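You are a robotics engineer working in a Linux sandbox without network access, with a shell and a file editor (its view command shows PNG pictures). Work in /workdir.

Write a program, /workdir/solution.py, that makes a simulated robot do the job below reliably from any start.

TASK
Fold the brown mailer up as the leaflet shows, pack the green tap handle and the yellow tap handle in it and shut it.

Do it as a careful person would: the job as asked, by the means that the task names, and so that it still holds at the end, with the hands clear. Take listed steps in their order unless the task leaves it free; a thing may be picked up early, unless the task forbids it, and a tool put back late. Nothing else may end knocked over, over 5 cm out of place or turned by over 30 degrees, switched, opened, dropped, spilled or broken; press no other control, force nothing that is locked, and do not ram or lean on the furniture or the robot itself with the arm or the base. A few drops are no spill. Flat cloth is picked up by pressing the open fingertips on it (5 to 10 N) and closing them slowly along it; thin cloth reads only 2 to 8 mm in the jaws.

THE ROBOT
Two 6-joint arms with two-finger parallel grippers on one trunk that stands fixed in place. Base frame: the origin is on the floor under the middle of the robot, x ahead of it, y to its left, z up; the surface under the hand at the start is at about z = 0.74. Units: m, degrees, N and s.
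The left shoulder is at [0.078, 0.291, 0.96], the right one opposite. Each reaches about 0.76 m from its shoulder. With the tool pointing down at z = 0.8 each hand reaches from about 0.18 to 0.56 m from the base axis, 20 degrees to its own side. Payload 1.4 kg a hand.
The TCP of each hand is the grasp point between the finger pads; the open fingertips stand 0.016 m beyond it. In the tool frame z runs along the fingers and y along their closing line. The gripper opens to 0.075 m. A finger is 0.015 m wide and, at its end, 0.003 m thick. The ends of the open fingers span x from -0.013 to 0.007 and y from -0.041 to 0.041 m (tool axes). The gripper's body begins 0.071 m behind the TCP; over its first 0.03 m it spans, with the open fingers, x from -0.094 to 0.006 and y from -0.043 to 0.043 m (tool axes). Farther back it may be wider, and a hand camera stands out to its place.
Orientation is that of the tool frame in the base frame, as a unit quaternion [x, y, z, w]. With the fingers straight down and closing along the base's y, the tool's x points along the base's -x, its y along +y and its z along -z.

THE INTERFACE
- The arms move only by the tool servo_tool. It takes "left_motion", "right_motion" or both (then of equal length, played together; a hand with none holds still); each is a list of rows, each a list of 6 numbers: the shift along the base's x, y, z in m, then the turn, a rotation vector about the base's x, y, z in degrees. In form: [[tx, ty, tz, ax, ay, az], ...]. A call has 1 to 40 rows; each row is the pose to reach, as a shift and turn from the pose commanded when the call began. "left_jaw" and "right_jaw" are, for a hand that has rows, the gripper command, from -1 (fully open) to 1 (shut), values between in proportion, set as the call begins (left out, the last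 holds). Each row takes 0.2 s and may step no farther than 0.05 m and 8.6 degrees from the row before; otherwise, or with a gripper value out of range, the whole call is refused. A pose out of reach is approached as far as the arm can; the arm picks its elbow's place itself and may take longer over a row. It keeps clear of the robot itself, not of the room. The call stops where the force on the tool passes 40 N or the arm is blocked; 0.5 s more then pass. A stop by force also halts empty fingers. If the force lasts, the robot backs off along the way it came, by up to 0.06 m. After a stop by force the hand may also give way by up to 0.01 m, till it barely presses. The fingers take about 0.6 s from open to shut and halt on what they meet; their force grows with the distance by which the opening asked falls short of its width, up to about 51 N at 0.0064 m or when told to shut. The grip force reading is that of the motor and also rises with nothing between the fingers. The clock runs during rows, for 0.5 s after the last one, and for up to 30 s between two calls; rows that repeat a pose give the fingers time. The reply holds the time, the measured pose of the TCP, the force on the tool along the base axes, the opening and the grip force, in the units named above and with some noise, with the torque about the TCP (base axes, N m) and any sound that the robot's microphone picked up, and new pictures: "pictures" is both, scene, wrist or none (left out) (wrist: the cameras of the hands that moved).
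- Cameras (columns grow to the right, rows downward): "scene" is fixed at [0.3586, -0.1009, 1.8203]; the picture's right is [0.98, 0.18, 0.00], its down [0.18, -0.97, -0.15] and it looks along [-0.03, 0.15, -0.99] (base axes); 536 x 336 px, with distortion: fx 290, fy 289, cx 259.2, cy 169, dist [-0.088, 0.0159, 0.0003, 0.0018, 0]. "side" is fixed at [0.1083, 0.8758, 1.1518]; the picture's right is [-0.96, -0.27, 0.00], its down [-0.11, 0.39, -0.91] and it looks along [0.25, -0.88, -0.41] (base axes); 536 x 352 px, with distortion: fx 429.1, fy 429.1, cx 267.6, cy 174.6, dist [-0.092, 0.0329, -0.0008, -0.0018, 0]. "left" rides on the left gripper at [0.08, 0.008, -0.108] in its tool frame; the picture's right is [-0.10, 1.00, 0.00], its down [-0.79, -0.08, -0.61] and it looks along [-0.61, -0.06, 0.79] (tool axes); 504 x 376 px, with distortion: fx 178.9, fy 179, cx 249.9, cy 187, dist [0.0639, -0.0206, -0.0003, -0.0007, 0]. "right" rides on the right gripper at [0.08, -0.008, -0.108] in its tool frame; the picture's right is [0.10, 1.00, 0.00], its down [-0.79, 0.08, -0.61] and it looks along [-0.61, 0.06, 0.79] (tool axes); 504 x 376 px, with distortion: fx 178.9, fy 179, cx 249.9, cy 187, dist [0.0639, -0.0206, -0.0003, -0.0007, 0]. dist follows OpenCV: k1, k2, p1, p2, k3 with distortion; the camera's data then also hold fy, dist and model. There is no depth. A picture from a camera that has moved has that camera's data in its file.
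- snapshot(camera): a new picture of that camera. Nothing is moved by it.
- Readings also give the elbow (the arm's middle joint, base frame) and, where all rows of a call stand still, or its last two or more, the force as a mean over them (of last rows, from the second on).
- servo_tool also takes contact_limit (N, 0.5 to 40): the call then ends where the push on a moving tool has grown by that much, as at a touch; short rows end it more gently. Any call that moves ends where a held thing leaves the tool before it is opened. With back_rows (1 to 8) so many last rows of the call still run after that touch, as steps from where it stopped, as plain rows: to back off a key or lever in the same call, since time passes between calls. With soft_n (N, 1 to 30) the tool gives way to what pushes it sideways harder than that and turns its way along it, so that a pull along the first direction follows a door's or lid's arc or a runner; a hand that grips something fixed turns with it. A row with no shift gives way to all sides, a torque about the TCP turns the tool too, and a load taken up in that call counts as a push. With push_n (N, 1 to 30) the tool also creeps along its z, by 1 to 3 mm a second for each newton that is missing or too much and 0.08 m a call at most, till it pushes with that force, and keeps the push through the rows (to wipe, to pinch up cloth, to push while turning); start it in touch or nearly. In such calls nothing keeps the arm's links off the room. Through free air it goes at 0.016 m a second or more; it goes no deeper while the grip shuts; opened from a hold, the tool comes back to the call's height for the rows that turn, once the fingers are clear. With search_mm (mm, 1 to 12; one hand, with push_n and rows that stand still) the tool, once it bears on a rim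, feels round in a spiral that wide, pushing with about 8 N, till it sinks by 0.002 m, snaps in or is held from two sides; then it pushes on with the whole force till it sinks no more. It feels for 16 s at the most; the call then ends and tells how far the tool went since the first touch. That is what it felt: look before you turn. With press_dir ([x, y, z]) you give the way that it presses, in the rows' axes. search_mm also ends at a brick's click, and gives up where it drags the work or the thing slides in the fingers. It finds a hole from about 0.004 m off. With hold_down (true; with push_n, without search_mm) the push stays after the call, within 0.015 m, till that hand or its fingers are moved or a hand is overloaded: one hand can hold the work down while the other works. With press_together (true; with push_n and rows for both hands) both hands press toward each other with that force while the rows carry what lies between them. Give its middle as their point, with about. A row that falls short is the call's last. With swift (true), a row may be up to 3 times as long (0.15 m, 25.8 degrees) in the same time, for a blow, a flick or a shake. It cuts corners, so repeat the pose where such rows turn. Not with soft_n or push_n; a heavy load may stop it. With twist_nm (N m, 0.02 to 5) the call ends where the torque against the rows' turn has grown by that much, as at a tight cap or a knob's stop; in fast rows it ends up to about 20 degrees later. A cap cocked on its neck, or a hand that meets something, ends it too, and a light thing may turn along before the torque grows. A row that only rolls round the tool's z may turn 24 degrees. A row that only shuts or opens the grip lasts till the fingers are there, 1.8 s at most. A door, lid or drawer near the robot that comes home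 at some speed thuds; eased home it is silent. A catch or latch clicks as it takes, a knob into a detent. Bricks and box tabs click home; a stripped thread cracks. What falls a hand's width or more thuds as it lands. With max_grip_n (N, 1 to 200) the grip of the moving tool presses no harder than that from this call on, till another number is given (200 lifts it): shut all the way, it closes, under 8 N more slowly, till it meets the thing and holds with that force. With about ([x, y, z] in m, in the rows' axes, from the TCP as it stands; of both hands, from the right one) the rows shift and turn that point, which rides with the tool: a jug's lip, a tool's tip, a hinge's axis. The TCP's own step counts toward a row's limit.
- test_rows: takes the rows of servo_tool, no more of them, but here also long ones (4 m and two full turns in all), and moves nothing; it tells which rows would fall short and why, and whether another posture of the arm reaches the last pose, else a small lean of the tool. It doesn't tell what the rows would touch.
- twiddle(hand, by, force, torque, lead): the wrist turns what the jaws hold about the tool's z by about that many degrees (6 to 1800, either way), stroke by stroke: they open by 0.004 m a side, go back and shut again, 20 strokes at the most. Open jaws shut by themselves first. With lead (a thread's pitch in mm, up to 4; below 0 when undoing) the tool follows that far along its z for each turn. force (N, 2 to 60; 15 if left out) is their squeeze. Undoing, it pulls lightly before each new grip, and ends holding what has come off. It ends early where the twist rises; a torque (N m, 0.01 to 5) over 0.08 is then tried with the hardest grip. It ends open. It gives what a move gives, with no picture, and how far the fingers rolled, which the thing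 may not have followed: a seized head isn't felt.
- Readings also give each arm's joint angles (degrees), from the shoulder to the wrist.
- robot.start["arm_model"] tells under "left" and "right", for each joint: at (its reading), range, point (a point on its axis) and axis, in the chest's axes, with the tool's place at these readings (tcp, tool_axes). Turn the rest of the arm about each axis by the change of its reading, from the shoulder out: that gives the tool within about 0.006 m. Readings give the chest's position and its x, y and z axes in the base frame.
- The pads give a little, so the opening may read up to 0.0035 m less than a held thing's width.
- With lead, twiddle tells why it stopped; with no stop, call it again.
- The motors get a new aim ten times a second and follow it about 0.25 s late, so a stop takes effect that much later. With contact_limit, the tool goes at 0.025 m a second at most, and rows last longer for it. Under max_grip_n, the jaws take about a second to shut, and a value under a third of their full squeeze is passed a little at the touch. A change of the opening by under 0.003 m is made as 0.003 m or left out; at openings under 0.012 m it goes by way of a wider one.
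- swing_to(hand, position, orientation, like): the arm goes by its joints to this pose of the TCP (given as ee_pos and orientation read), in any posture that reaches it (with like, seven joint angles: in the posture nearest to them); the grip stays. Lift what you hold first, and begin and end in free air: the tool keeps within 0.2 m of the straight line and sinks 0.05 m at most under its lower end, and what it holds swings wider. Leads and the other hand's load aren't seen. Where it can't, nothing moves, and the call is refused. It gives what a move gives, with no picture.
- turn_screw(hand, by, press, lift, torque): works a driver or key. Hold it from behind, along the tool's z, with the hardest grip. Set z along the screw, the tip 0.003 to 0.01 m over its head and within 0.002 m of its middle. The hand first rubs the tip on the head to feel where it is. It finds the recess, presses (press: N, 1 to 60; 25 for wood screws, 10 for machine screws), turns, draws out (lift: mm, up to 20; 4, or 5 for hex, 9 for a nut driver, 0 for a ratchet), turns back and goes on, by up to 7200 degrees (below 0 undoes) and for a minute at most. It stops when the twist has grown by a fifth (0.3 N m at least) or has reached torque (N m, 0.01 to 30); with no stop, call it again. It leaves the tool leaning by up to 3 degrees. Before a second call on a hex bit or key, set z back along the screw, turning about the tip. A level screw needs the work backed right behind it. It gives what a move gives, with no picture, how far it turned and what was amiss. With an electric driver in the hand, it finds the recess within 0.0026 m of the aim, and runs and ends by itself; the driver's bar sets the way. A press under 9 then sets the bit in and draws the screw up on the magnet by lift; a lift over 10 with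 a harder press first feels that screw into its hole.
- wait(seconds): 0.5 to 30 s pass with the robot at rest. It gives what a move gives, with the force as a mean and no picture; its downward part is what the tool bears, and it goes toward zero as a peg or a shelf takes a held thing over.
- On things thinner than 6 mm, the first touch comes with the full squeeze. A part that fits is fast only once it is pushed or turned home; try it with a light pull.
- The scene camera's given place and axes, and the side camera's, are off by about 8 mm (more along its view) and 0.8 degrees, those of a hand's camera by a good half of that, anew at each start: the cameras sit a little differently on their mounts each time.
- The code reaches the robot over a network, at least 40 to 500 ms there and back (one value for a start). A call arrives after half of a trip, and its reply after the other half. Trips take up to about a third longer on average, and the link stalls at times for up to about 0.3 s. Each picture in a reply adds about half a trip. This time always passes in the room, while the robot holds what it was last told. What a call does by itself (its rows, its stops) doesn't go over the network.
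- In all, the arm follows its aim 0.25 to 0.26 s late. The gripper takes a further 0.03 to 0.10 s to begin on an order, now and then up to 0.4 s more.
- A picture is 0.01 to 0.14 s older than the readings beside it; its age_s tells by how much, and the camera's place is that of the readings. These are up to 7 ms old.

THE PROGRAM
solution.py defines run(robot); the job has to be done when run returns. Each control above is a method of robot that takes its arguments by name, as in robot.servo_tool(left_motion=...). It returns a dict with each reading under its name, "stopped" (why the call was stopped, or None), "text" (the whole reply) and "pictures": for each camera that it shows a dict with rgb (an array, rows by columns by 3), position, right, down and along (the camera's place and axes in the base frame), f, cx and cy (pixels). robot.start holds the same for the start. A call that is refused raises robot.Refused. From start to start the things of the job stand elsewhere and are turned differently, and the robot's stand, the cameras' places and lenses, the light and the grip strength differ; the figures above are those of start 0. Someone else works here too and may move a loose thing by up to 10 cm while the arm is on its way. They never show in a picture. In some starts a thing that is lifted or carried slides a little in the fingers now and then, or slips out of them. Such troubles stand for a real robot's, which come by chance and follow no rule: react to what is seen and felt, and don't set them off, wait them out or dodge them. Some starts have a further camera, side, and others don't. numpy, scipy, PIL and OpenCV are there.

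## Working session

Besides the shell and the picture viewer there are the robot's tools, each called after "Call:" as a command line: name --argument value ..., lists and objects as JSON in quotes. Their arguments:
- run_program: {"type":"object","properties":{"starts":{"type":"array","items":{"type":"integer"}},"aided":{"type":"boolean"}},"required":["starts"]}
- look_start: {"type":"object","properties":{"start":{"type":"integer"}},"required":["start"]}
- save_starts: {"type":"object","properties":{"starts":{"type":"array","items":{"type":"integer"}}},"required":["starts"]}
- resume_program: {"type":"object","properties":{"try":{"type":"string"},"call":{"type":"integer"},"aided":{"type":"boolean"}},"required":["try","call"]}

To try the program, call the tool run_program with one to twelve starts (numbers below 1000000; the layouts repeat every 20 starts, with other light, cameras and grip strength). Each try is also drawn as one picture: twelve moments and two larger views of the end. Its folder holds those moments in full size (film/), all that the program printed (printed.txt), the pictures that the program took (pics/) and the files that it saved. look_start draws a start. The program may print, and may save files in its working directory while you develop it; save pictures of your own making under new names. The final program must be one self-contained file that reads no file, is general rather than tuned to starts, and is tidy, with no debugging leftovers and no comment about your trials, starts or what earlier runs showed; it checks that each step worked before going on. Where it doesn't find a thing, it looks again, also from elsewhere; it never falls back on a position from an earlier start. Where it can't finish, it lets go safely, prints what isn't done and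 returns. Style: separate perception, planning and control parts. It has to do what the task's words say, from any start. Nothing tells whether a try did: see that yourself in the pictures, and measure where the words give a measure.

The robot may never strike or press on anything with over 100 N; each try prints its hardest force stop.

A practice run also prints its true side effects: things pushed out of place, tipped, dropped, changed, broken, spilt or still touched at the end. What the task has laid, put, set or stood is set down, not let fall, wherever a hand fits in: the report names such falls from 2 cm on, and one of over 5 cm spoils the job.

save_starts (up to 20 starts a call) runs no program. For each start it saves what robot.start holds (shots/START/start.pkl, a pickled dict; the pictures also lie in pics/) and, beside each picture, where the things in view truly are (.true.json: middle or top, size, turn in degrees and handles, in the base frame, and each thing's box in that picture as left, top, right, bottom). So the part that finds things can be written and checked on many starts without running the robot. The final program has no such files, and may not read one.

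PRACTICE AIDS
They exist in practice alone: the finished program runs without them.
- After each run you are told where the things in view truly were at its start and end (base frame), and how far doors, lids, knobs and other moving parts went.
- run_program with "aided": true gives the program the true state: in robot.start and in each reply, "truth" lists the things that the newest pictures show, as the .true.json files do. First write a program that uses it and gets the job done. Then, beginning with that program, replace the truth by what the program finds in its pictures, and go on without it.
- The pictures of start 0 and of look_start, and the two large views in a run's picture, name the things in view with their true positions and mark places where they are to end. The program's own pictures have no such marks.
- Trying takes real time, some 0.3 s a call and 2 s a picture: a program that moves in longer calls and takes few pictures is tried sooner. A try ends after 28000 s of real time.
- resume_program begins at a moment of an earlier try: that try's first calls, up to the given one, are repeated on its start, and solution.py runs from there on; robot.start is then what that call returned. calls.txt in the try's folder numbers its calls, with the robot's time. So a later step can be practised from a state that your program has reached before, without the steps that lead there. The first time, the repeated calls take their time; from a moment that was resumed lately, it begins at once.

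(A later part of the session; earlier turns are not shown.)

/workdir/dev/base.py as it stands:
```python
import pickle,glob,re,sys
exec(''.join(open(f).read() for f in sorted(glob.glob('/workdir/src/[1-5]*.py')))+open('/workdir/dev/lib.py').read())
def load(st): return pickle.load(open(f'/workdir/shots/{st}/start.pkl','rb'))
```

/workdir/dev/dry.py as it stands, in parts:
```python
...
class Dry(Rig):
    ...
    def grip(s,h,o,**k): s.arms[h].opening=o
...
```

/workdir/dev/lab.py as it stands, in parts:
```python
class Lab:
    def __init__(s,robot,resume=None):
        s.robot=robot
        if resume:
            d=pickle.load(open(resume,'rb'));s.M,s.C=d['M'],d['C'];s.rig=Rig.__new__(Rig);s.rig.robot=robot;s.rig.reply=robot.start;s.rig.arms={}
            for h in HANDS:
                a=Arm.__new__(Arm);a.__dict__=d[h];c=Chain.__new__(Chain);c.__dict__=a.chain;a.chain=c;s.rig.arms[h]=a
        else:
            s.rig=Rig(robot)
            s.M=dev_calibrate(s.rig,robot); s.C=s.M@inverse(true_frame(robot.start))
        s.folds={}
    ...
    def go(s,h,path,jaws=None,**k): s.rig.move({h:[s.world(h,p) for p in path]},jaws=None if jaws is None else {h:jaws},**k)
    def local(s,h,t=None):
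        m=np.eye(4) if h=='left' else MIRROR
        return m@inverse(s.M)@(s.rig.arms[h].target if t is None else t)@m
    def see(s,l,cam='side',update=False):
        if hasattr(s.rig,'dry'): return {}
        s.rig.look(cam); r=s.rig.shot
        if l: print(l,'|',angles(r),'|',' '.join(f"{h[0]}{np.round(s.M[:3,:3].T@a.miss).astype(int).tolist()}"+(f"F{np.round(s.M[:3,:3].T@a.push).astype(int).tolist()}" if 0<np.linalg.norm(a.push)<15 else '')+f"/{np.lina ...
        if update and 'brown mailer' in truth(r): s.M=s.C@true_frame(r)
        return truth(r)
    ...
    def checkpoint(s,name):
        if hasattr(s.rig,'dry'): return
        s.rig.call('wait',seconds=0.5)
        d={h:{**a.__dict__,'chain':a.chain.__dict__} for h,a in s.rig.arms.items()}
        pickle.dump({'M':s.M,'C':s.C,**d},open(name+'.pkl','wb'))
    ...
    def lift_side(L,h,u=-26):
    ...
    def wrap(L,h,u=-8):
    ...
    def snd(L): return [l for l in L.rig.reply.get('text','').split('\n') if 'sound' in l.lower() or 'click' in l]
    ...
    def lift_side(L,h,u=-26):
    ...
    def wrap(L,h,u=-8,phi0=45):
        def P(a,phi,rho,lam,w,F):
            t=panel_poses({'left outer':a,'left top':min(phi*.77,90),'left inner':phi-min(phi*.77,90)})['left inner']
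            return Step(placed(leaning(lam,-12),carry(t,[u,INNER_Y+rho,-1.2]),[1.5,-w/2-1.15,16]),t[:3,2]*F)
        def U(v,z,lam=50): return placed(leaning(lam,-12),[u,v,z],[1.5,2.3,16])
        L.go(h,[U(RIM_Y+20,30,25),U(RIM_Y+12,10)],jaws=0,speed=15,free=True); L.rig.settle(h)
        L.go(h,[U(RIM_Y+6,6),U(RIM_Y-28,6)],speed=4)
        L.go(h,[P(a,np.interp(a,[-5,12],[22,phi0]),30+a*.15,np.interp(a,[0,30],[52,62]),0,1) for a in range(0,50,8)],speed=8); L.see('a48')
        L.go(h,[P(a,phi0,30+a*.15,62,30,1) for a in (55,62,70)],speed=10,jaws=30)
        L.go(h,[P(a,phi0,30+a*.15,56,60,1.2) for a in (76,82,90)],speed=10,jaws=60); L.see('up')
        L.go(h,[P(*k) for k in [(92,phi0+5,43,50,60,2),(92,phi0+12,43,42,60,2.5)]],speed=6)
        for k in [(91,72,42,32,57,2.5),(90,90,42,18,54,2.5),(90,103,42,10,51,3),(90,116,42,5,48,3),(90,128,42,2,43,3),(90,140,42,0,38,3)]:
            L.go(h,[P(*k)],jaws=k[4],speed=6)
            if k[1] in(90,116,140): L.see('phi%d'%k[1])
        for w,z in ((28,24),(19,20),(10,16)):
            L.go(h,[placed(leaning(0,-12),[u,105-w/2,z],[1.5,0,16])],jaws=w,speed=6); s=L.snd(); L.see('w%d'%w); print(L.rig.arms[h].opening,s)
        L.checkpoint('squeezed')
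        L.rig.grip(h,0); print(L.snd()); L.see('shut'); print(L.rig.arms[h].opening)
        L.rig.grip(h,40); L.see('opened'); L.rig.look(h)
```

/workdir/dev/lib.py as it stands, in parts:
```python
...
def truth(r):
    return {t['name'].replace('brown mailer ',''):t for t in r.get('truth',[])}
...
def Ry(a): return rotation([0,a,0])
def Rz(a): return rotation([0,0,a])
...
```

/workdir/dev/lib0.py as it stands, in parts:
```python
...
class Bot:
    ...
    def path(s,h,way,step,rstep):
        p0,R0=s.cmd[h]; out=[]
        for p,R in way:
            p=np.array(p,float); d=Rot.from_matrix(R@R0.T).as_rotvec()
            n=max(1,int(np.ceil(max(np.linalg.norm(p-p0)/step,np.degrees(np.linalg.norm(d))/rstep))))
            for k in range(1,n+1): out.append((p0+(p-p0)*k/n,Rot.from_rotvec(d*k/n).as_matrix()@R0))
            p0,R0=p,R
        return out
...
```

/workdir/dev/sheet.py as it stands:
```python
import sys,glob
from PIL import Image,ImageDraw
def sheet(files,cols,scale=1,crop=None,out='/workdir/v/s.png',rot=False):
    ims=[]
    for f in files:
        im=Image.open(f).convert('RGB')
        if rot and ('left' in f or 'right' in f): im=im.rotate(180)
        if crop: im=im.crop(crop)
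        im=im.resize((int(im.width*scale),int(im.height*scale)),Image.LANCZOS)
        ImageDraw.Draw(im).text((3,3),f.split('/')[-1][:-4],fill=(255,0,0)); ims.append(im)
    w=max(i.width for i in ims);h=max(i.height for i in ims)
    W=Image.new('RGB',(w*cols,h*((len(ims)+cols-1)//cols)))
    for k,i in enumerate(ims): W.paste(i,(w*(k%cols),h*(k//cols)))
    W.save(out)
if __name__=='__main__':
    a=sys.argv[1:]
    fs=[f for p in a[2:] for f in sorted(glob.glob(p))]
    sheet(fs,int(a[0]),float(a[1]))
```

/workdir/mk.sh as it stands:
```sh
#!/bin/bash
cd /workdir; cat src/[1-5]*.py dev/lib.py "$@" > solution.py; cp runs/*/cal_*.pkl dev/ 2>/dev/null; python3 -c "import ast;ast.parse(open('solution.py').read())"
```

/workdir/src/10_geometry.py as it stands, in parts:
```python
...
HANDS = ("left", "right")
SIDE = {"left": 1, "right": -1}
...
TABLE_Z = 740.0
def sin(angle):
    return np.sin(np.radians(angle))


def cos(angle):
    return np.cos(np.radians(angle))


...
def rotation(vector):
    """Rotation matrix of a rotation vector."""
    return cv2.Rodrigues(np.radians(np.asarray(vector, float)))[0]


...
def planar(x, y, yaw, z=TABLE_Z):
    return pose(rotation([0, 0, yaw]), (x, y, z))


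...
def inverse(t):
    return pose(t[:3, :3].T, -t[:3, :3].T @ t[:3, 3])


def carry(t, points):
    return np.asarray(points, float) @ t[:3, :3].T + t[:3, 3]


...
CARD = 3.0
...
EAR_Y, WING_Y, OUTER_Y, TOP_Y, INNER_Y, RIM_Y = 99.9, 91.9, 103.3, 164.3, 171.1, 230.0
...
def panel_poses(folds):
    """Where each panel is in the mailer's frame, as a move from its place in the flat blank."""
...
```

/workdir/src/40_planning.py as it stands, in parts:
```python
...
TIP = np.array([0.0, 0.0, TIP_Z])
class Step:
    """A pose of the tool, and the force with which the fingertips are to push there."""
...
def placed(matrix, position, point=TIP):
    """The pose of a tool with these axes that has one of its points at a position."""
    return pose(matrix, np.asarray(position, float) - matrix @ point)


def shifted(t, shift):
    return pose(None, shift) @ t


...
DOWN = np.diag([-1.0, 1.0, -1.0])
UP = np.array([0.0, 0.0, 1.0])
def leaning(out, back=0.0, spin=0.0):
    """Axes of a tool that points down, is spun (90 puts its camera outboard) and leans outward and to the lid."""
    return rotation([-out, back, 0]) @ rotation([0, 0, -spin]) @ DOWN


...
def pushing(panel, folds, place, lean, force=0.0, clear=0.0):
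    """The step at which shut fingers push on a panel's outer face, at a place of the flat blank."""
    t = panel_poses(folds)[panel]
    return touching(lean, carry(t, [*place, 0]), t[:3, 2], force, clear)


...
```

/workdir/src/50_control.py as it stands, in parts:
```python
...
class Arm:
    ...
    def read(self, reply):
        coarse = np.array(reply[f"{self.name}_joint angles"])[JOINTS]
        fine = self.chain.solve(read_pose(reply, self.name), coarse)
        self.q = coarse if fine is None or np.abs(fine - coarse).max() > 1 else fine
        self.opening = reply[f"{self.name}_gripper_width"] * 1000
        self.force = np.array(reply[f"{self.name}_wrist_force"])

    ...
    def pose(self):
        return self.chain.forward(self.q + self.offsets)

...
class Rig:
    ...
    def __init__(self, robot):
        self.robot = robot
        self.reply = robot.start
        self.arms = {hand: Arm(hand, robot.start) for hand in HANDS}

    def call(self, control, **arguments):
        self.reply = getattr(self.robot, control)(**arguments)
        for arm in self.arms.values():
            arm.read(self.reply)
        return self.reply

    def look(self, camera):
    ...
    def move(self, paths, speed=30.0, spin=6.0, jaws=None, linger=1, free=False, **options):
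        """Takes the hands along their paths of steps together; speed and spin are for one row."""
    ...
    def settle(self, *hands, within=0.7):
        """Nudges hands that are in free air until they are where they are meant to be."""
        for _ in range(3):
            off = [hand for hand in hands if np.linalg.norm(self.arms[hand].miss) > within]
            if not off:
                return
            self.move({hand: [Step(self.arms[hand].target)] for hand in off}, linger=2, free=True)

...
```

Call:
resume_program --try "050_start3" --call 241 --aided true

```text
start 3: the program ran to its end; ended at 567 s after 20 calls; force stops 0; side effects: handle box right front ear is still touched; handle box right back ear is still touched; picture: runs/051_start3/film.png
truly, at the start (base frame, m): brown mailer middle [0.368, 0.042, 0.741], turned -90.0 degrees; green tap handle middle [0.475, 0.423, 0.749], turned -91.0 degrees; brown mailer inside top [0.372, 0.042, 0.743], turned -90.0 degrees; yellow tap handle middle [0.566, -0.192, 0.749], turned -173.0 degrees; brown mailer left wall top middle [0.368, 0.21, 0.741], turned to -0.0 degrees (shut 90.0, open 0.0); brown mailer left outer wall middle [0.368, 0.176, 0.741], turned to -0.0 degrees (shut 90.0, open 0.0); brown mailer left inner wall middle [0.368, 0.243, 0.741], turned to -0.0 degrees (shut 90.0, open 0.0); brown mailer left front ear middle [0.287, 0.165, 0.741], turned to -0.0 degrees (shut 90.0, open 0.0); brown mailer left back ear middle [0.449, 0.165, 0.741], turned to 0.0 degrees (shut 90.0, open 0.0); brown mailer front wall middle [0.286, 0.042, 0.741], turned to 0.0 degrees (shut 90.0, open 0.0); brown mailer back wall middle [0.45, 0.042, 0.741], turned to -0.0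 degrees (shut 90.0, open 0.0); brown mailer left lid wing middle [0.53, 0.157, 0.741], turned to 0.0 degrees (shut 90.0, open 0.0); brown mailer lid middle [0.531, 0.043, 0.741], turned to -0.0 degrees (shut 90.0, open 0.0); brown mailer right front ear middle [0.288, -0.08, 0.741], turned to -0.0 degrees (shut 90.0, open 0.0); brown mailer right outer wall middle [0.368, -0.092, 0.741], turned to -0.0 degrees (shut 90.0, open 0.0); brown mailer right inner wall middle [0.368, -0.158, 0.741], turned to -0.0 degrees (shut 90.0, open 0.0)
truly, at the end (base frame, m): brown mailer middle [0.413, 0.037, 0.741], turned -87.0 degrees; green tap handle middle [0.475, 0.423, 0.749], turned -91.0 degrees; brown mailer inside top [0.417, 0.037, 0.743], turned -87.0 degrees; yellow tap handle middle [0.566, -0.192, 0.749], turned -173.0 degrees; brown mailer left outer wall middle [0.409, 0.14, 0.772], turned to 89.5 degrees (shut 90.0, open 0.0); brown mailer left inner wall middle [0.409, 0.133, 0.774], turned to 95.4 degrees (shut 90.0, open 0.0); brown mailer left front ear middle [0.379, 0.136, 0.772], turned to 89.4 degrees (shut 90.0, open 0.0); brown mailer left wall top middle [0.409, 0.137, 0.803], turned to 83.9 degrees (shut 90.0, open 0.0); brown mailer left back ear middle [0.439, 0.138, 0.771], turned to 89.4 degrees (shut 90.0, open 0.0); brown mailer right back ear middle [0.448, -0.062, 0.771], turned to 88.9 degrees (shut 90.0, open 0.0); brown mailer right front ear middle [0.387, -0.067, 0.772], turned to 83.1 degrees (shut 90.0, open 0.0); brown mailer right outer wall middle [0.419, -0.097, 0.742], turned to 0.6 degrees (shut 90.0, open 0.0); brown mailer right lid wing middle [0.499, -0.072, 0.845], turned to 20.9 degrees (shut 90.0, open 0.0); brown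 mailer right wall top middle [0.421, -0.131, 0.742], turned to -0.1 degrees (shut 90.0, open 0.0); brown mailer front wall middle [0.36, 0.035, 0.772], turned to 87.2 degrees (shut 90.0, open 0.0); brown mailer back wall middle [0.466, 0.039, 0.772], turned to 88.3 degrees (shut 90.0, open 0.0)
truly, parts that move: brown mailer left wall top turns from 90 (shut) to 0 (open) degrees: -0 at the start, -0 to 98 on the way, 83.9 at the end; brown mailer left outer wall turns from 90 (shut) to 0 (open) degrees: -0 at the start, -0 to 90.4 on the way, 89.5 at the end; brown mailer left inner wall turns from 90 (shut) to 0 (open) degrees: -0 at the start, -0 to 111.7 on the way, 95.4 at the end; brown mailer left front ear turns from 90 (shut) to 0 (open) degrees: -0 at the start, -0 to 90 on the way, 89.4 at the end; brown mailer left back ear turns from 90 (shut) to 0 (open) degrees: 0 at the start, 0 to 90 on the way, 89.4 at the end; brown mailer front wall turns from 90 (shut) to 0 (open) degrees: 0 at the start, 0 to 87.2 on the way, 87.2 at the end; brown mailer back wall turns from 90 (shut) to 0 (open) degrees: -0 at the start, -0 to 88.3 on the way, 88.3 at the end; brown mailer left lid wing turns from 90 (shut) to 0 (open) degrees: 0 at the start, 0 to 0.1 on the way, 0.1 at the end
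shut | B=88 F=87 Lbe=90 Lfe=90 Lo=90 Lt=68 Li=112 Rbe=90 Rfe=84 Ro=1 Rw=21 M=[414.0, 36.0, 741.0],2.0,t0 | l[0, -1, 0]/1 r[8, 1, 8]/12
    8.4 51.9 [] [-7.14 98.45 29.89]
down | B=88 F=87 Lbe=90 Lfe=90 Lo=90 Lt=68 Li=112 Rbe=90 Rfe=84 Ro=1 Rw=21 M=[414.0, 36.0, 741.0],2.0,t0 | l[2, -2, 1]F[0, 0, -14]/16 r[8, 1, 8]/11
    8.4 51.9 [] [-8.57 99.28 28.63]
g20 | B=88 F=87 Lbe=90 Lfe=90 Lo=90 Lt=68 Li=112 Rbe=90 Rfe=84 Ro=1 Rw=21 M=[414.0, 36.0, 741.0],2.0,t0 | l[2, -3, 1]F[0, 0, -14]/14 r[8, 1, 8]/12
    8.8 22.2 [] [-8.33 99.48 28.65]
g12 | B=88 F=87 Lbe=90 Lfe=90 Lo=90 Lt=74 Li=106 Rbe=90 Rfe=84 Ro=1 Rw=21 M=[414.0, 36.0, 741.0],2.0,t0 | l[2, -2, 2]F[0, 0, -14]/13 r[8, 1, 8]/12
    9.2 13.0 [] [-8.44 99.28 28.05]
g8 | B=88 F=87 Lbe=90 Lfe=89 Lo=90 Lt=80 Li=100 Rbe=90 Rfe=84 Ro=1 Rw=21 M=[414.0, 36.0, 741.0],2.0,t0 | l[2, -2, 2]F[0, 0, -14]/13 r[8, 1, 8]/11
    9.2 10.7 [] [-8.44 99.38 27.45]
g5 | B=88 F=87 Lbe=89 Lfe=89 Lo=90 Lt=81 Li=100 Rbe=90 Rfe=84 Ro=1 Rw=21 M=[414.0, 36.0, 741.0],2.0,t0 | l[2, -2, 6]F[0, 0, -14]/10 r[8, 1, 8]/11
    9.6 6.4 ['heard: click'] [-8.55 99.08 23.95]
down | B=88 F=87 Lbe=89 Lfe=89 Lo=90 Lt=84 Li=96 Rbe=89 Rfe=83 Rw=21 M=[413.0, 37.0, 741.0],3.0,t0 | l[3, -3, 11]F[0, 0, -14]/8 r[8, 1, 8]/12
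    9.4 5.7 [] [ -9.5  100.13  10.93]
shut | B=88 F=87 Lbe=89 Lfe=89 Lo=90 Lt=84 Li=96 Rbe=89 Rfe=83 Rw=21 M=[413.0, 37.0, 741.0],3.0,t0 | l[3, -3, 11]F[0, 0, -14]/9 r[8, 1, 8]/12
    8.6 52.4 [] [ -9.6  100.16  10.82]
opened | B=88 F=87 Lbe=89 Lfe=89 Lo=90 Lt=84 Li=95 Rbe=89 Rfe=83 Rw=21 M=[413.0, 37.0, 741.0],3.0,t0 | l[-1, 0, -1]/1 r[8, 1, 8]/12
    39.6 0.1 [] [-8.45 99.88 11.67]
```

```bash
cd /workdir; python3 - <<'EOF'
s=open('dev/lab.py').read()
i=s.rindex("        for w,z in ((28,24),(19,20),(10,16)):")
s=s[:i]+'''        for w,z in ((28,24),(19,22)):
            L.go(h,[placed(leaning(0,-12),[u,105-w/2,z],[1.5,0,16])],jaws=w,speed=6)
        L.latch(h,u)
    def latch(L,h,u=-8):
        A=L.rig.arms[h]
        L.go(h,[placed(leaning(0,-12),[u,100,26],[1.5,0,16])],jaws=0,speed=6); L.rig.grip(h,0); L.see('shut')
        t=L.local(h,A.pose); L.go(h,[t,Step(t,(0,0,-14))])
        L.rig.grip(h,0,max_grip_n=6); s=L.snd()
        L.go(h,[Step(shifted(t,[0,0,-4]),(0,0,-14))]); s+=L.snd(); L.see('latched?'); print(s,carry(L.local(h,A.pose),TIP))
        t=L.local(h,A.pose); L.go(h,[t]); L.rig.grip(h,0,max_grip_n=200)
'''
open('dev/lab.py','w').write(s)
EOF
cat > dev/e24.py <<'EOF'
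def run(robot):
    L=Lab(robot,'/workdir/runs/050_start3/squeezed.pkl'); h,o='left','right'
    L.latch(h); h,o=o,h
    t=L.local(h); L.go(h,[t,shifted(t,[0,10,50])],speed=10); L.go(h,[placed(leaning(30,-10,0),[0,170,140])]); L.see('one side',update=True); L.checkpoint('one')
    L.lift_side(h); L.wrap(h)
    for k in HANDS: L.rig.grip(k,30); t=L.local(k); L.go(k,[shifted(t,[0,0,70]),shifted(t,[0,130,130])],speed=20)
    L.see('both',update=True); L.checkpoint('both')
EOF
./mk.sh dev/lab.py dev/e24.py; cd dev; python3 dry.py 3 lab.py e24.py 2>&1 | grep -E "line|Error|Trouble"
```

```text
(no output)
```

Call:
resume_program --try "050_start3" --call 241 --aided true

```text
start 3: the program ran to its end; ended at 663 s after 60 calls; force stops 0; side effects: none; picture: runs/052_start3/film.png
truly, at the start (base frame, m): brown mailer middle [0.368, 0.042, 0.741], turned -90.0 degrees; green tap handle middle [0.475, 0.423, 0.749], turned -91.0 degrees; brown mailer inside top [0.372, 0.042, 0.743], turned -90.0 degrees; yellow tap handle middle [0.566, -0.192, 0.749], turned -173.0 degrees; brown mailer left wall top middle [0.368, 0.21, 0.741], turned to -0.0 degrees (shut 90.0, open 0.0); brown mailer left outer wall middle [0.368, 0.176, 0.741], turned to -0.0 degrees (shut 90.0, open 0.0); brown mailer left inner wall middle [0.368, 0.243, 0.741], turned to -0.0 degrees (shut 90.0, open 0.0); brown mailer left front ear middle [0.287, 0.165, 0.741], turned to -0.0 degrees (shut 90.0, open 0.0); brown mailer left back ear middle [0.449, 0.165, 0.741], turned to 0.0 degrees (shut 90.0, open 0.0); brown mailer front wall middle [0.286, 0.042, 0.741], turned to 0.0 degrees (shut 90.0, open 0.0); brown mailer back wall middle [0.45, 0.042, 0.741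], turned to -0.0 degrees (shut 90.0, open 0.0); brown mailer left lid wing middle [0.53, 0.157, 0.741], turned to 0.0 degrees (shut 90.0, open 0.0); brown mailer lid middle [0.531, 0.043, 0.741], turned to -0.0 degrees (shut 90.0, open 0.0); brown mailer right front ear middle [0.288, -0.08, 0.741], turned to -0.0 degrees (shut 90.0, open 0.0); brown mailer right outer wall middle [0.368, -0.092, 0.741], turned to -0.0 degrees (shut 90.0, open 0.0); brown mailer right inner wall middle [0.368, -0.158, 0.741], turned to -0.0 degrees (shut 90.0, open 0.0)
truly, at the end (base frame, m): brown mailer middle [0.413, 0.043, 0.741], turned -88.0 degrees; green tap handle middle [0.475, 0.423, 0.749], turned -91.0 degrees; brown mailer inside top [0.417, 0.043, 0.743], turned -88.0 degrees; yellow tap handle middle [0.566, -0.192, 0.749], turned -173.0 degrees; brown mailer left wall top middle [0.41, 0.144, 0.803], turned to 85.0 degrees (shut 90.0, open 0.0); brown mailer left lid wing middle [0.496, 0.16, 0.84], turned to 0.1 degrees (shut 90.0, open 0.0); brown mailer right lid wing middle [0.497, -0.067, 0.845], turned to 21.0 degrees (shut 90.0, open 0.0); brown mailer right wall top middle [0.416, -0.057, 0.804], turned to 69.7 degrees (shut 90.0, open 0.0); brown mailer left outer wall middle [0.41, 0.147, 0.772], turned to 89.5 degrees (shut 90.0, open 0.0); brown mailer left front ear middle [0.38, 0.142, 0.771], turned to 89.4 degrees (shut 90.0, open 0.0); brown mailer left inner wall middle [0.41, 0.14, 0.773], turned to 94.3 degrees (shut 90.0, open 0.0); brown mailer left back ear middle [0.44, 0.144, 0.771], turned to 89.4 degrees (shut 90.0, open 0.0); brown mailer right outer wall middle [0.416, -0.06, 0.772], turned to 89.8 degrees (shut 90.0, open 0.0);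 brown mailer right inner wall middle [0.416, -0.053, 0.775], turned to 109.0 degrees (shut 90.0, open 0.0); brown mailer right front ear middle [0.386, -0.058, 0.771], turned to 89.5 degrees (shut 90.0, open 0.0); brown mailer right back ear middle [0.446, -0.056, 0.771], turned to 89.5 degrees (shut 90.0, open 0.0)
truly, parts that move: brown mailer left wall top turns from 90 (shut) to 0 (open) degrees: -0 at the start, -0 to 86.2 on the way, 85 at the end; brown mailer left outer wall turns from 90 (shut) to 0 (open) degrees: -0 at the start, -0 to 90.3 on the way, 89.5 at the end; brown mailer left inner wall turns from 90 (shut) to 0 (open) degrees: -0 at the start, -0 to 111 on the way, 94.3 at the end; brown mailer left front ear turns from 90 (shut) to 0 (open) degrees: -0 at the start, -0 to 89.9 on the way, 89.4 at the end; brown mailer left back ear turns from 90 (shut) to 0 (open) degrees: 0 at the start, 0 to 89.9 on the way, 89.4 at the end; brown mailer front wall turns from 90 (shut) to 0 (open) degrees: 0 at the start, 0 to 88.2 on the way, 88.2 at the end; brown mailer back wall turns from 90 (shut) to 0 (open) degrees: -0 at the start, -0 to 88.3 on the way, 88.3 at the end; brown mailer left lid wing turns from 90 (shut) to 0 (open) degrees: 0 at the start, 0 to 0.1 on the way, 0.1 at the end
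shut | B=88 F=86 Lbe=90 Lfe=90 Lo=90 Lt=69 Li=111 Rbe=90 Rfe=83 Ro=1 Rw=21 M=[414.0, 37.0, 741.0],2.0,t0 | l[0, 1, -3]/4 r[8, 1, 8]/11
latched? | B=88 F=87 Lbe=89 Lfe=89 Lo=90 Lt=85 Li=95 Rbe=90 Rfe=83 Ro=1 Rw=21 M=[414.0, 37.0, 741.0],2.0,t0 | l[3, -2, 13]F[0, 0, -14]/7 r[8, 1, 8]/12
['heard: click'] [ -9.58 100.87  12.15]
one side | B=88 F=87 lid=-40 Lbe=89 Lfe=89 Lo=90 Lt=85 Li=95 Rbe=90 Rfe=83 Rw=21 M=[414.0, 37.0, 742.0],2.0,t0 | l[-1, 1, -1]/1 r[-3, -1, -3]/2
side arc | F=88 Lbe=90 Lfe=90 Lo=90 Lt=86 Li=94 Rbe=90 Rfe=83 Ro=1 Rt=52 Ri=13 Rw=21 M=[414.0, 46.0, 742.0],2.0,t0 | l[-1, -6, -1]/2 r[3, 11, 6]F[0, 2, -4]/4
side rest | B=88 F=88 Lbe=90 Lfe=90 Lo=90 Lt=86 Li=95 Rfe=83 Rt=24 Ri=1 M=[413.0, 43.0, 742.0],2.0,t0 | l[0, -4, -1]/1 r[2, 0, 0]/0
a48 | F=88 Lbe=90 Lfe=90 Lo=90 Lt=86 Li=95 Rbe=90 Rfe=84 Ro=45 Rt=43 Ri=7 Rw=21 M=[412.0, 41.0, 742.0],2.0,t0 | l[1, -2, -1]/1 r[0, -1, 0]F[0, 1, 0]/1
up | F=88 Lbe=90 Lfe=90 Lo=90 Lt=86 Li=95 Rbe=90 Rfe=90 Ro=90 Rt=34 Ri=5 Rw=21 M=[413.0, 42.0, 742.0],2.0,t0 | l[0, -3, -1]/2 r[-1, -1, -2]F[0, 1, -1]/2
phi90 | F=88 Lbe=90 Lfe=90 Lo=90 Lt=86 Li=95 Rbe=90 Rfe=90 Ro=90 Rt=74 Ri=11 Rw=21 M=[412.0, 43.0, 742.0],2.0,t0 | l[0, -4, -1]/1 r[0, -2, 1]F[0, 0, -2]/2
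phi116 | F=88 Lbe=90 Lfe=90 Lo=90 Lt=86 Li=95 Rbe=90 Rfe=89 Ro=88 Rt=99 Ri=16 Rw=21 M=[413.0, 42.0, 742.0],2.0,t0 | l[0, -4, -1]/1 r[0, 3, 2]F[0, -1, -3]/3
phi140 | F=88 Lbe=90 Lfe=90 Lo=90 Lt=86 Li=95 Rbe=89 Rfe=89 Ro=88 Rt=98 Ri=38 Rw=21 M=[413.0, 41.0, 742.0],2.0,t0 | l[0, -3, -1]/0 r[1, 3, -1]F[0, -2, -2]/2
shut | F=88 Lbe=90 Lfe=90 Lo=90 Lt=86 Li=95 Rbe=90 Rfe=89 Ro=89 Rt=86 Ri=80 Rw=21 M=[413.0, 43.0, 742.0],2.0,t0 | l[0, -4, -1]/3 r[1, -4, -5]/2
latched? | F=88 Lbe=90 Lfe=90 Lo=90 Lt=86 Li=95 Rbe=89 Rfe=89 Ro=89 Rt=81 Ri=87 Rw=21 M=[413.0, 43.0, 742.0],2.0,t0 | l[0, -4, -1]/1 r[3, -1, 2]F[0, 0, -14]/14
[] [-9.93 95.32 25.2 ]
both | Lbe=89 Lfe=89 Lo=90 Lt=85 Li=94 Rbe=90 Rfe=90 Ro=90 Rt=70 Ri=109 Rw=21 M=[413.0, 43.0, 741.0],2.0,t0 | l[0, 0, 0]/1 r[0, 1, -1]/3
```

```bash
cd /workdir; grep wait runs/052_start3/calls.txt | tail -2; python3 - <<'EOF'
s=open('src/50_control.py').read()
s=s.replace("""        self.reply = robot.start
        self.arms""","""        self.reply = robot.start
        self.clicks = 0
        self.arms""").replace("""        for arm in self.arms.values():
            arm.read(self.reply)
""","""        self.clicks += "click" in self.reply["text"]
        for arm in self.arms.values():
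            arm.read(self.reply)
""")
open('src/50_control.py','w').write(s)
s=open('dev/lab.py').read()
s=s.replace("s.rig.reply=robot.start;","s.rig.reply=robot.start;s.rig.clicks=0;")
i=s.rindex("    def latch(L,h,u=-8):")
s=s[:i]+'''    def latch(L,h,u=-8):
        A=L.rig.arms[h]; c=L.rig.clicks
        for k in range(4):
            L.go(h,[placed(leaning(0,-12),[u,100,28],[1.5,0,16])],jaws=0,speed=6,max_grip_n=200); L.rig.grip(h,0); L.see('shut %.1f'%A.opening)
            if A.opening<10:
                t=L.local(h,A.pose); L.go(h,[t,Step(t,(0,0,-14))])
                L.rig.grip(h,0,max_grip_n=6); L.go(h,[Step(t,(0,0,-14))]); L.see('eased %d'%(L.rig.clicks-c))
                L.go(h,[L.local(h,A.pose)])
            if L.rig.clicks>c or hasattr(L.rig,'dry'): break
            L.rig.grip(h,A.opening+5)
        L.rig.grip(h,0,max_grip_n=200); L.go(h,[Step(L.local(h),(0,0,-10))])
    def pack(L,h,name,u,tilt,spin,T):
        t=T[name]; c=np.array(t['centre'])*1000; yaw=t['yaw']; A=L.rig.arms[h]
        p=c+12*np.array([cos(yaw),sin(yaw),0]); p[2]=TABLE_Z+5
        az=np.degrees(np.arctan2(p[1]-SIDE[h]*291,p[0]-78)); psi=az+(yaw-az+90)%180-90
        out=np.array([cos(psi),sin(psi),0]); far=np.interp(np.hypot(p[0]-78,p[1]-SIDE[h]*291),[400,520],[0,25])
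        G=placed(rotation(-far*np.cross(UP,out))@Rz(psi)@DOWN,p,(1.5,0,16))
        L.rig.move({h:[shifted(G,[0,0,90])]},jaws={h:75},free=True); L.rig.look(h)
        L.rig.move({h:[shifted(G,[0,0,30])]},free=True); L.rig.settle(h); L.rig.move({h:[G]},speed=8); L.rig.grip(h,0); print(name,'grip',A.opening,A.force)
        H=inverse(A.pose)@planar(c[0],c[1],psi)
        L.rig.move({h:[shifted(G,[0,0,110])]},speed=15); print(A.opening,A.force)
        P=L.M@pose(Ry(-tilt),[u,0,CARD])@planar(0,0,spin,0)@inverse(H)
        L.rig.move({h:[shifted(P,[0,SIDE[h]*60,130]),shifted(P,[-tilt*1.2,0,75])]},free=True); L.rig.settle(h)
        L.rig.move({h:[shifted(P,[0,0,2])]},speed=8); L.rig.grip(h,A.opening+7); L.rig.move({h:[shifted(P,[-tilt*1.2,0,75])]},speed=10); L.rig.look(h)
        L.rig.move({h:[shifted(P,[-20,SIDE[h]*190,130])]})
'''
open('dev/lab.py','w').write(s)
EOF
cat > dev/e24.py <<'EOF'
def run(robot):
    L=Lab(robot,'/workdir/runs/052_start3/one.pkl'); h,o='right','left'
    L.go(o,[Step(L.local(o),(0,0,-10))])
    L.lift_side(h); L.wrap(h)
    for k in HANDS: L.go(k,[L.local(k)]); L.rig.grip(k,30); t=L.local(k); L.go(k,[shifted(t,[0,0,70]),shifted(t,[0,130,130])],speed=20)
    L.see('both',update=True); L.checkpoint('both'); T=truth(robot.start if hasattr(L.rig,'dry') else L.rig.shot)
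    T={'green tap handle':dict(centre=[.475,.423,.749],yaw=-91),'yellow tap handle':dict(centre=[.566,-.192,.749],yaw=-173)}
    L.pack('left','green tap handle',22,9,-90,T)
    L.pack('right','yellow tap handle',-16,-7,90,T)
    T=L.see('packed',update=True); print([(k,T[k]['centre'],T[k]['yaw']) for k in T if 'handle' in k and 'goal' not in k]); L.checkpoint('packed')
EOF
./mk.sh dev/lab.py dev/e24.py; cd dev; python3 dry.py 3 lab.py e24.py 2>&1 | grep -E "line|Error|Trouble"
```

```text
254 566.1 s wait
301 662.4 s wait
```

Call:
resume_program --try "052_start3" --call 254 --aided true

```text
start 3: the program ran to its end; ended at 803 s after 117 calls; force stops 0; side effects: handle box flap is still touched; picture: runs/053_start3/film.png
truly, at the start (base frame, m): brown mailer middle [0.368, 0.042, 0.741], turned -90.0 degrees; green tap handle middle [0.475, 0.423, 0.749], turned -91.0 degrees; brown mailer inside top [0.372, 0.042, 0.743], turned -90.0 degrees; yellow tap handle middle [0.566, -0.192, 0.749], turned -173.0 degrees; brown mailer left wall top middle [0.368, 0.21, 0.741], turned to -0.0 degrees (shut 90.0, open 0.0); brown mailer left outer wall middle [0.368, 0.176, 0.741], turned to -0.0 degrees (shut 90.0, open 0.0); brown mailer left inner wall middle [0.368, 0.243, 0.741], turned to -0.0 degrees (shut 90.0, open 0.0); brown mailer left front ear middle [0.287, 0.165, 0.741], turned to -0.0 degrees (shut 90.0, open 0.0); brown mailer left back ear middle [0.449, 0.165, 0.741], turned to 0.0 degrees (shut 90.0, open 0.0); brown mailer front wall middle [0.286, 0.042, 0.741], turned to 0.0 degrees (shut 90.0, open 0.0); brown mailer back wall middle [0.45, 0.042, 0.741], turned to -0.0 degrees (shut 90.0, open 0.0);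 brown mailer left lid wing middle [0.53, 0.157, 0.741], turned to 0.0 degrees (shut 90.0, open 0.0); brown mailer lid middle [0.531, 0.043, 0.741], turned to -0.0 degrees (shut 90.0, open 0.0); brown mailer right front ear middle [0.288, -0.08, 0.741], turned to -0.0 degrees (shut 90.0, open 0.0); brown mailer right outer wall middle [0.368, -0.092, 0.741], turned to -0.0 degrees (shut 90.0, open 0.0); brown mailer right inner wall middle [0.368, -0.158, 0.741], turned to -0.0 degrees (shut 90.0, open 0.0)
truly, at the end (base frame, m): brown mailer middle [0.22, 0.175, 0.75], turned -96.0 degrees; green tap handle middle [0.254, 0.175, 0.755], turned 85.0 degrees; brown mailer inside top [0.224, 0.174, 0.751], turned -96.0 degrees; yellow tap handle middle [0.401, 0.028, 0.749], turned -89.0 degrees; brown mailer tuck flap middle [0.382, 0.157, 0.877], turned to 0.2 degrees (shut 90.0, open 0.0); brown mailer left lid wing middle [0.333, 0.278, 0.831], turned to 0.1 degrees (shut 90.0, open 0.0); brown mailer lid middle [0.321, 0.164, 0.831], turned to -43.4 degrees (shut 90.0, open 0.0); brown mailer left wall top middle [0.241, 0.273, 0.811], turned to 85.2 degrees (shut 90.0, open 0.0); brown mailer back wall middle [0.276, 0.169, 0.772], turned to 90.0 degrees (shut 90.0, open 0.0); brown mailer left inner wall middle [0.236, 0.27, 0.782], turned to 94.1 degrees (shut 90.0, open 0.0); brown mailer left outer wall middle [0.236, 0.277, 0.781], turned to 89.6 degrees (shut 90.0, open 0.0); brown mailer right lid wing middle [0.303, 0.053, 0.84], turned to 27.7 degrees (shut 90.0, open 0.0); brown mailer front wall middle [0.175, 0.179, 0.789], turned to 90.8 degrees (shut 90.0, open 0.0); brown mailer right back ear middle [0.243, 0.071, 0.774], turned to 89.3 degrees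 (shut 90.0, open 0.0); brown mailer right inner wall middle [0.21, 0.015, 0.793], turned to 1.7 degrees (shut 90.0, open 0.0); brown mailer right wall top middle [0.204, 0.012, 0.761], turned to 88.2 degrees (shut 90.0, open 0.0)
truly, parts that move: brown mailer left wall top turns from 90 (shut) to 0 (open) degrees: -0 at the start, -0 to 86.1 on the way, 85.2 at the end; brown mailer left outer wall turns from 90 (shut) to 0 (open) degrees: -0 at the start, -0 to 90.3 on the way, 89.6 at the end; brown mailer left inner wall turns from 90 (shut) to 0 (open) degrees: -0 at the start, -0 to 111 on the way, 94.1 at the end; brown mailer left front ear turns from 90 (shut) to 0 (open) degrees: -0 at the start, -0 to 89.9 on the way, 89.5 at the end; brown mailer left back ear turns from 90 (shut) to 0 (open) degrees: 0 at the start, 0 to 89.9 on the way, 89.4 at the end; brown mailer front wall turns from 90 (shut) to 0 (open) degrees: 0 at the start, 0 to 91.3 on the way, 90.8 at the end; brown mailer back wall turns from 90 (shut) to 0 (open) degrees: -0 at the start, -0 to 90.9 on the way, 90 at the end; brown mailer left lid wing turns from 90 (shut) to 0 (open) degrees: 0 at the start, 0 to 0.1 on the way, 0.1 at the end
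10]/10 r[-1, -1, 2]F[0, 1, 0]/3
up | F=88 Lbe=89 Lfe=89 Lo=90 Lt=86 Li=95 Rbe=90 Rfe=88 Ro=17 Rt=127 Ri=10 Rw=21 M=[413.0, 38.0, 741.0],2.0,t0 | l[-1, -1, 0]F[0, 0, -10]/10 r[2, -1, 2]F[0, 1, -1]/2
phi90 | F=88 Lbe=89 Lfe=89 Lo=90 Lt=86 Li=95 Rbe=90 Rfe=86 Ro=7 Rt=131 Ri=8 Rw=21 M=[413.0, 38.0, 741.0],2.0,t0 | l[-1, -1, 0]F[0, 0, -10]/10 r[3, -1, 5]F[0, 0, -2]/3
phi116 | F=88 Lbe=89 Lfe=89 Lo=90 Lt=86 Li=95 Rbe=90 Rfe=86 Rt=140 Ri=8 Rw=21 M=[413.0, 38.0, 741.0],2.0,t0 | l[-1, -1, 0]F[0, 0, -10]/10 r[6, 1, 6]F[0, -1, -3]/1
phi140 | B=88 F=88 Lbe=89 Lfe=89 Lo=90 Lt=86 Li=95 Rbe=90 Rfe=89 Rt=146 Ri=8 M=[413.0, 38.0, 741.0],2.0,t0 | l[-1, -1, 0]F[0, 0, -10]/11 r[4, -2, 2]F[0, -2, -2]/3
shut 2.0 | F=88 Lbe=90 Lfe=90 Lo=90 Lt=86 Li=95 Rbe=90 Rfe=90 Ro=6 Rt=89 Ri=2 Rw=21 M=[412.0, 39.0, 742.0],2.0,t0 | l[-1, -2, 0]F[0, 0, -10]/10 r[1, -1, 1]/1
eased 0 | F=90 Lbe=90 Lfe=90 Lo=90 Lt=86 Li=95 Rbe=90 Rfe=90 Ro=6 Rt=89 Ri=2 Rw=21 M=[412.0, 39.0, 741.0],2.0,t0 | l[-1, -2, 0]F[0, 0, -10]/11 r[2, 0, 7]F[0, 0, -14]/11
shut 2.0 | F=91 Lbe=90 Lfe=90 Lo=90 Lt=86 Li=95 Rbe=90 Rfe=90 Ro=6 Rt=89 Ri=2 Rw=21 M=[412.0, 39.0, 742.0],2.0,t0 | l[0, -2, 0]F[0, 0, -10]/10 r[0, -1, 6]/2
eased 0 | F=91 Lbe=90 Lfe=90 Lo=90 Lt=86 Li=95 Rbe=90 Rfe=90 Ro=6 Rt=89 Ri=2 Rw=21 M=[412.0, 39.0, 741.0],2.0,t0 | l[-1, -2, 0]F[0, 0, -10]/11 r[2, 0, 5]F[0, 0, -14]/12
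shut 2.0 | F=91 Lbe=90 Lfe=90 Lo=90 Lt=86 Li=95 Rbe=90 Rfe=90 Ro=6 Rt=89 Ri=2 Rw=21 M=[412.0, 39.0, 742.0],2.0,t0 | l[0, -2, 0]F[0, 0, -10]/10 r[0, -1, 7]/3
eased 0 | F=91 Lbe=90 Lfe=90 Lo=90 Lt=86 Li=95 Rbe=90 Rfe=90 Ro=6 Rt=89 Ri=2 Rw=20 M=[412.0, 39.0, 741.0],2.0,t0 | l[-1, -2, 0]F[0, 0, -10]/11 r[2, 0, 5]F[0, 0, -14]/12
shut 2.0 | F=91 Lbe=90 Lfe=90 Lo=90 Lt=86 Li=94 Rbe=90 Rfe=90 Ro=6 Rt=89 Ri=2 Rw=20 M=[413.0, 38.0, 742.0],2.0,t0 | l[0, -1, 0]F[0, 0, -10]/10 r[0, 0, 7]/2
eased 0 | F=91 Lbe=89 Lfe=90 Lo=90 Lt=86 Li=94 Rbe=90 Rfe=90 Ro=6 Rt=89 Ri=2 Rw=18 M=[413.0, 38.0, 741.0],2.0,t0 | l[-1, -1, 0]F[0, 0, -10]/10 r[2, 0, 5]F[0, 0, -14]/12
both | Lbe=90 Lfe=90 Lo=90 Lt=85 Li=94 Rbe=90 Rfe=86 Ro=6 Rt=89 Ri=2 Rw=21 M=[413.0, 37.0, 741.0],2.0,t0 | l[0, -1, 0]/2 r[-2, -1, -3]/1
green tap handle grip 35.2 [-0.2  0.  -0.3]
35.2 [4.3 1.  0.8]
yellow tap handle grip 35.2 [0.8 0.3 0.1]
35.2 [-2.9 -0.3 -1.3]
packed | B=90 F=91 lid=-43 Lo=90 Lt=85 Li=94 Rbe=89 Rt=88 Ri=2 Rw=28 M=[220.0, 175.0, 750.0],-6.0,t10 | l[-1, -1, -3]/0 r[-2, -3, -2]/1
[('green tap handle', [0.254, 0.175, 0.755], 85.0), ('yellow tap handle', [0.401, 0.028, 0.749], -89.0)]
```

```bash
cd /workdir; head -4 runs/053_start3/printed.txt; ls runs/053_start3/pics | grep -v side | grep png; python3 - <<'EOF'
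import glob,sys
sys.path.insert(0,'dev')
from sheet import sheet
fs=sorted(glob.glob('runs/053_start3/pics/*left.png')+glob.glob('runs/053_start3/pics/*right.png'))+sorted(glob.glob('runs/053_start3/film/*'))[-4:-2]
sheet(fs,3,1)
EOF
```

```text
side arc | F=88 Lbe=90 Lfe=90 Lo=90 Lt=85 Li=95 Rbe=90 Rfe=83 Ro=4 Rt=60 Ri=12 Rw=21 M=[412.0, 38.0, 741.0],2.0,t0 | l[-1, -1, 0]F[0, 0, -10]/10 r[5, 7, 5]F[0, 2, -4]/2
side rest | B=88 F=88 Lbe=90 Lfe=90 Lo=90 Lt=85 Li=95 Rfe=83 Rt=30 Ri=2 M=[413.0, 38.0, 742.0],2.0,t0 | l[-1, -1, 0]F[0, 0, -10]/9 r[-1, 0, 0]/1
a48 | F=88 Lbe=90 Lfe=90 Lo=90 Lt=86 Li=95 Rbe=90 Rfe=83 Ro=22 Rt=70 Ri=12 Rw=21 M=[413.0, 38.0, 742.0],2.0,t1 | l[-1, -1, 0]F[0, 0, -10]/10 r[-1, -1, 2]F[0, 1, 0]/3
up | F=88 Lbe=89 Lfe=89 Lo=90 Lt=86 Li=95 Rbe=90 Rfe=88 Ro=17 Rt=127 Ri=10 Rw=21 M=[413.0, 38.0, 741.0],2.0,t0 | l[-1, -1, 0]F[0, 0, -10]/10 r[2, -1, 2]F[0, 1, -1]/2
391_left.png
407_left.png
410_right.png
426_right.png
```

View /workdir/v/s.png

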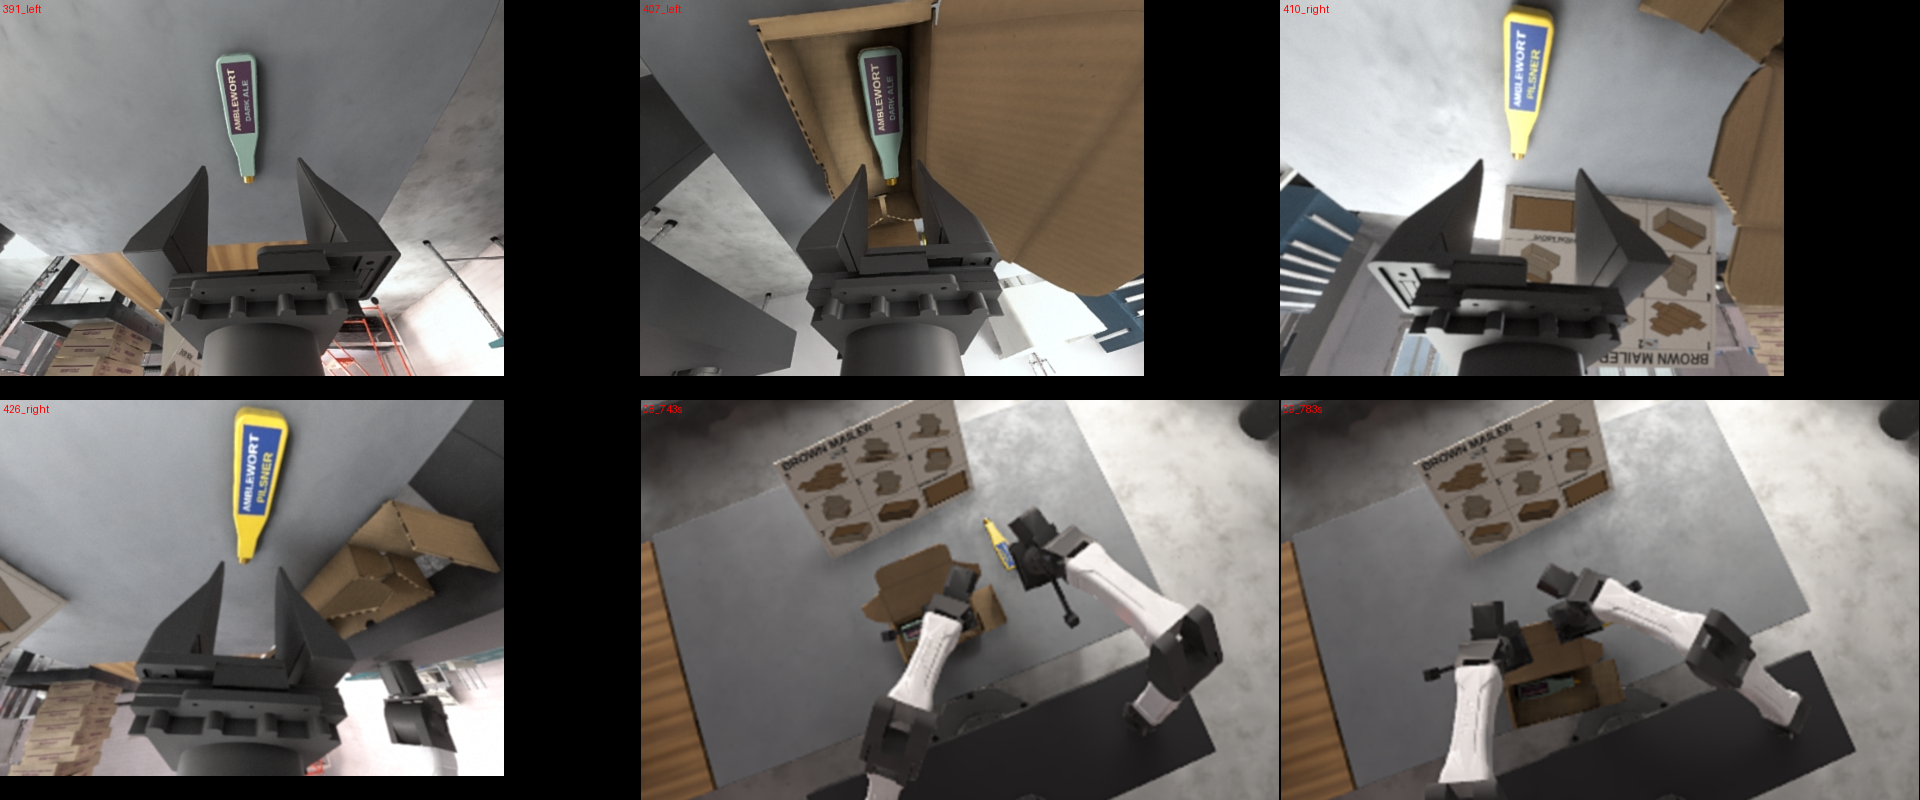

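```bash
cd /workdir; python3 - <<'EOF'
s=open('dev/lab.py').read()
s=s.replace("""        L.rig.move({h:[shifted(P,[0,SIDE[h]*60,130]),""","""        L.rig.move({h:[shifted(G,[P[0,3]-20-G[0,3],SIDE[h]*30,130]),shifted(P,[-30,SIDE[h]*200,130]),shifted(P,[-20,SIDE[h]*60,130]),""")
s+='''    def raise_side(L,h,phi=28,u=-8):
        def G(a,phi,rho,off=0):
            t=panel_poses({'left outer':a,'left top':phi})['left inner']
            return placed(leaning(min(90-a-phi,50),-12),carry(t,[u,INNER_Y+rho,1.5+off]),(1.5,0,16))
        def P(v,z,tilt=50): return placed(leaning(tilt,-12),[u,v,z],[1.5,18,16])
        L.go(h,[P(RIM_Y+20,30,30),P(RIM_Y+12,12)],speed=15,jaws=36,free=True); L.rig.settle(h)
        L.go(h,[P(RIM_Y+8,5),P(RIM_Y-18,5)],speed=5)
        L.go(h,[G(4,38,34)],speed=5); L.rig.grip(h,0); print('pinch',L.rig.arms[h].opening)
        L.go(h,[G(a,np.interp(a,[4,50,92],[38,30,8]),34) for a in range(8,93,6)],speed=10); L.see('raised')
        L.go(h,[G(a,np.interp(a,[50,92],[25,8]),34) for a in range(86,49,-6)],speed=12); L.rig.grip(h,40)
        t=L.local(h); L.go(h,[t@pose(None,[0,0,-45]),shifted(t@pose(None,[0,0,-45]),[0,50,0])],speed=15); L.see('side released',update=True)
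    def wrap(L,h,u=-8):
        def P(a,phi,rho,lam,w,F):
            t=panel_poses({'left outer':a,'left top':min(phi*.77,90),'left inner':phi-min(phi*.77,90)})['left inner']
            return Step(placed(leaning(lam,-12),carry(t,[u,INNER_Y+rho,-1.2]),[1.5,-w/2-1.15,16]),t[:3,2]*F)
        def O(a,F,clear=0,lam=56): return pushing('left outer',{'left outer':a},(u,OUTER_Y+52),(lam,-12,0),F,clear)
        L.go(h,[shifted(O(35,0,6).pose,[0,95,50]),shifted(O(35,0,6).pose,[0,50,10])],jaws=0,speed=20,free=True); L.rig.settle(h)
        L.go(h,[O(35,0,6)]+[O(a,2) for a in range(44,93,8)],speed=8); L.see('outer up')
        for k in [(90,28,8,56,26,1),(90,36,25,54,44,1.5),(91,50,42,50,60,2),(92,58,43,42,60,2.5)]:
            L.go(h,[P(*k)],jaws=k[4],speed=8)
        L.see('phi58')
        for k in [(91,72,42,32,57,2.5),(90,90,42,18,54,2.5),(90,103,42,10,51,3),(90,116,42,5,48,3),(90,128,42,2,43,3),(90,140,42,0,38,3)]:
            L.go(h,[P(*k)],jaws=k[4],speed=6)
            if k[1] in(116,): L.see('phi%d'%k[1])
        for w,z in ((28,24),(19,22)):
            L.go(h,[placed(leaning(0,-12),[u,105-w/2,z],[1.5,0,16])],jaws=w,speed=6)
        L.latch(h,u)
'''
open('dev/lab.py','w').write(s)
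EOF
sed -i 's/L.lift_side(h); L.wrap(h)/L.lift_side(h); L.raise_side(h); L.wrap(h)/' dev/e24.py
./mk.sh dev/lab.py dev/e24.py; cd dev; python3 dry.py 3 lab.py e24.py 2>&1 | grep -E "line|Error|Trouble"
```

```text
(no output)
```

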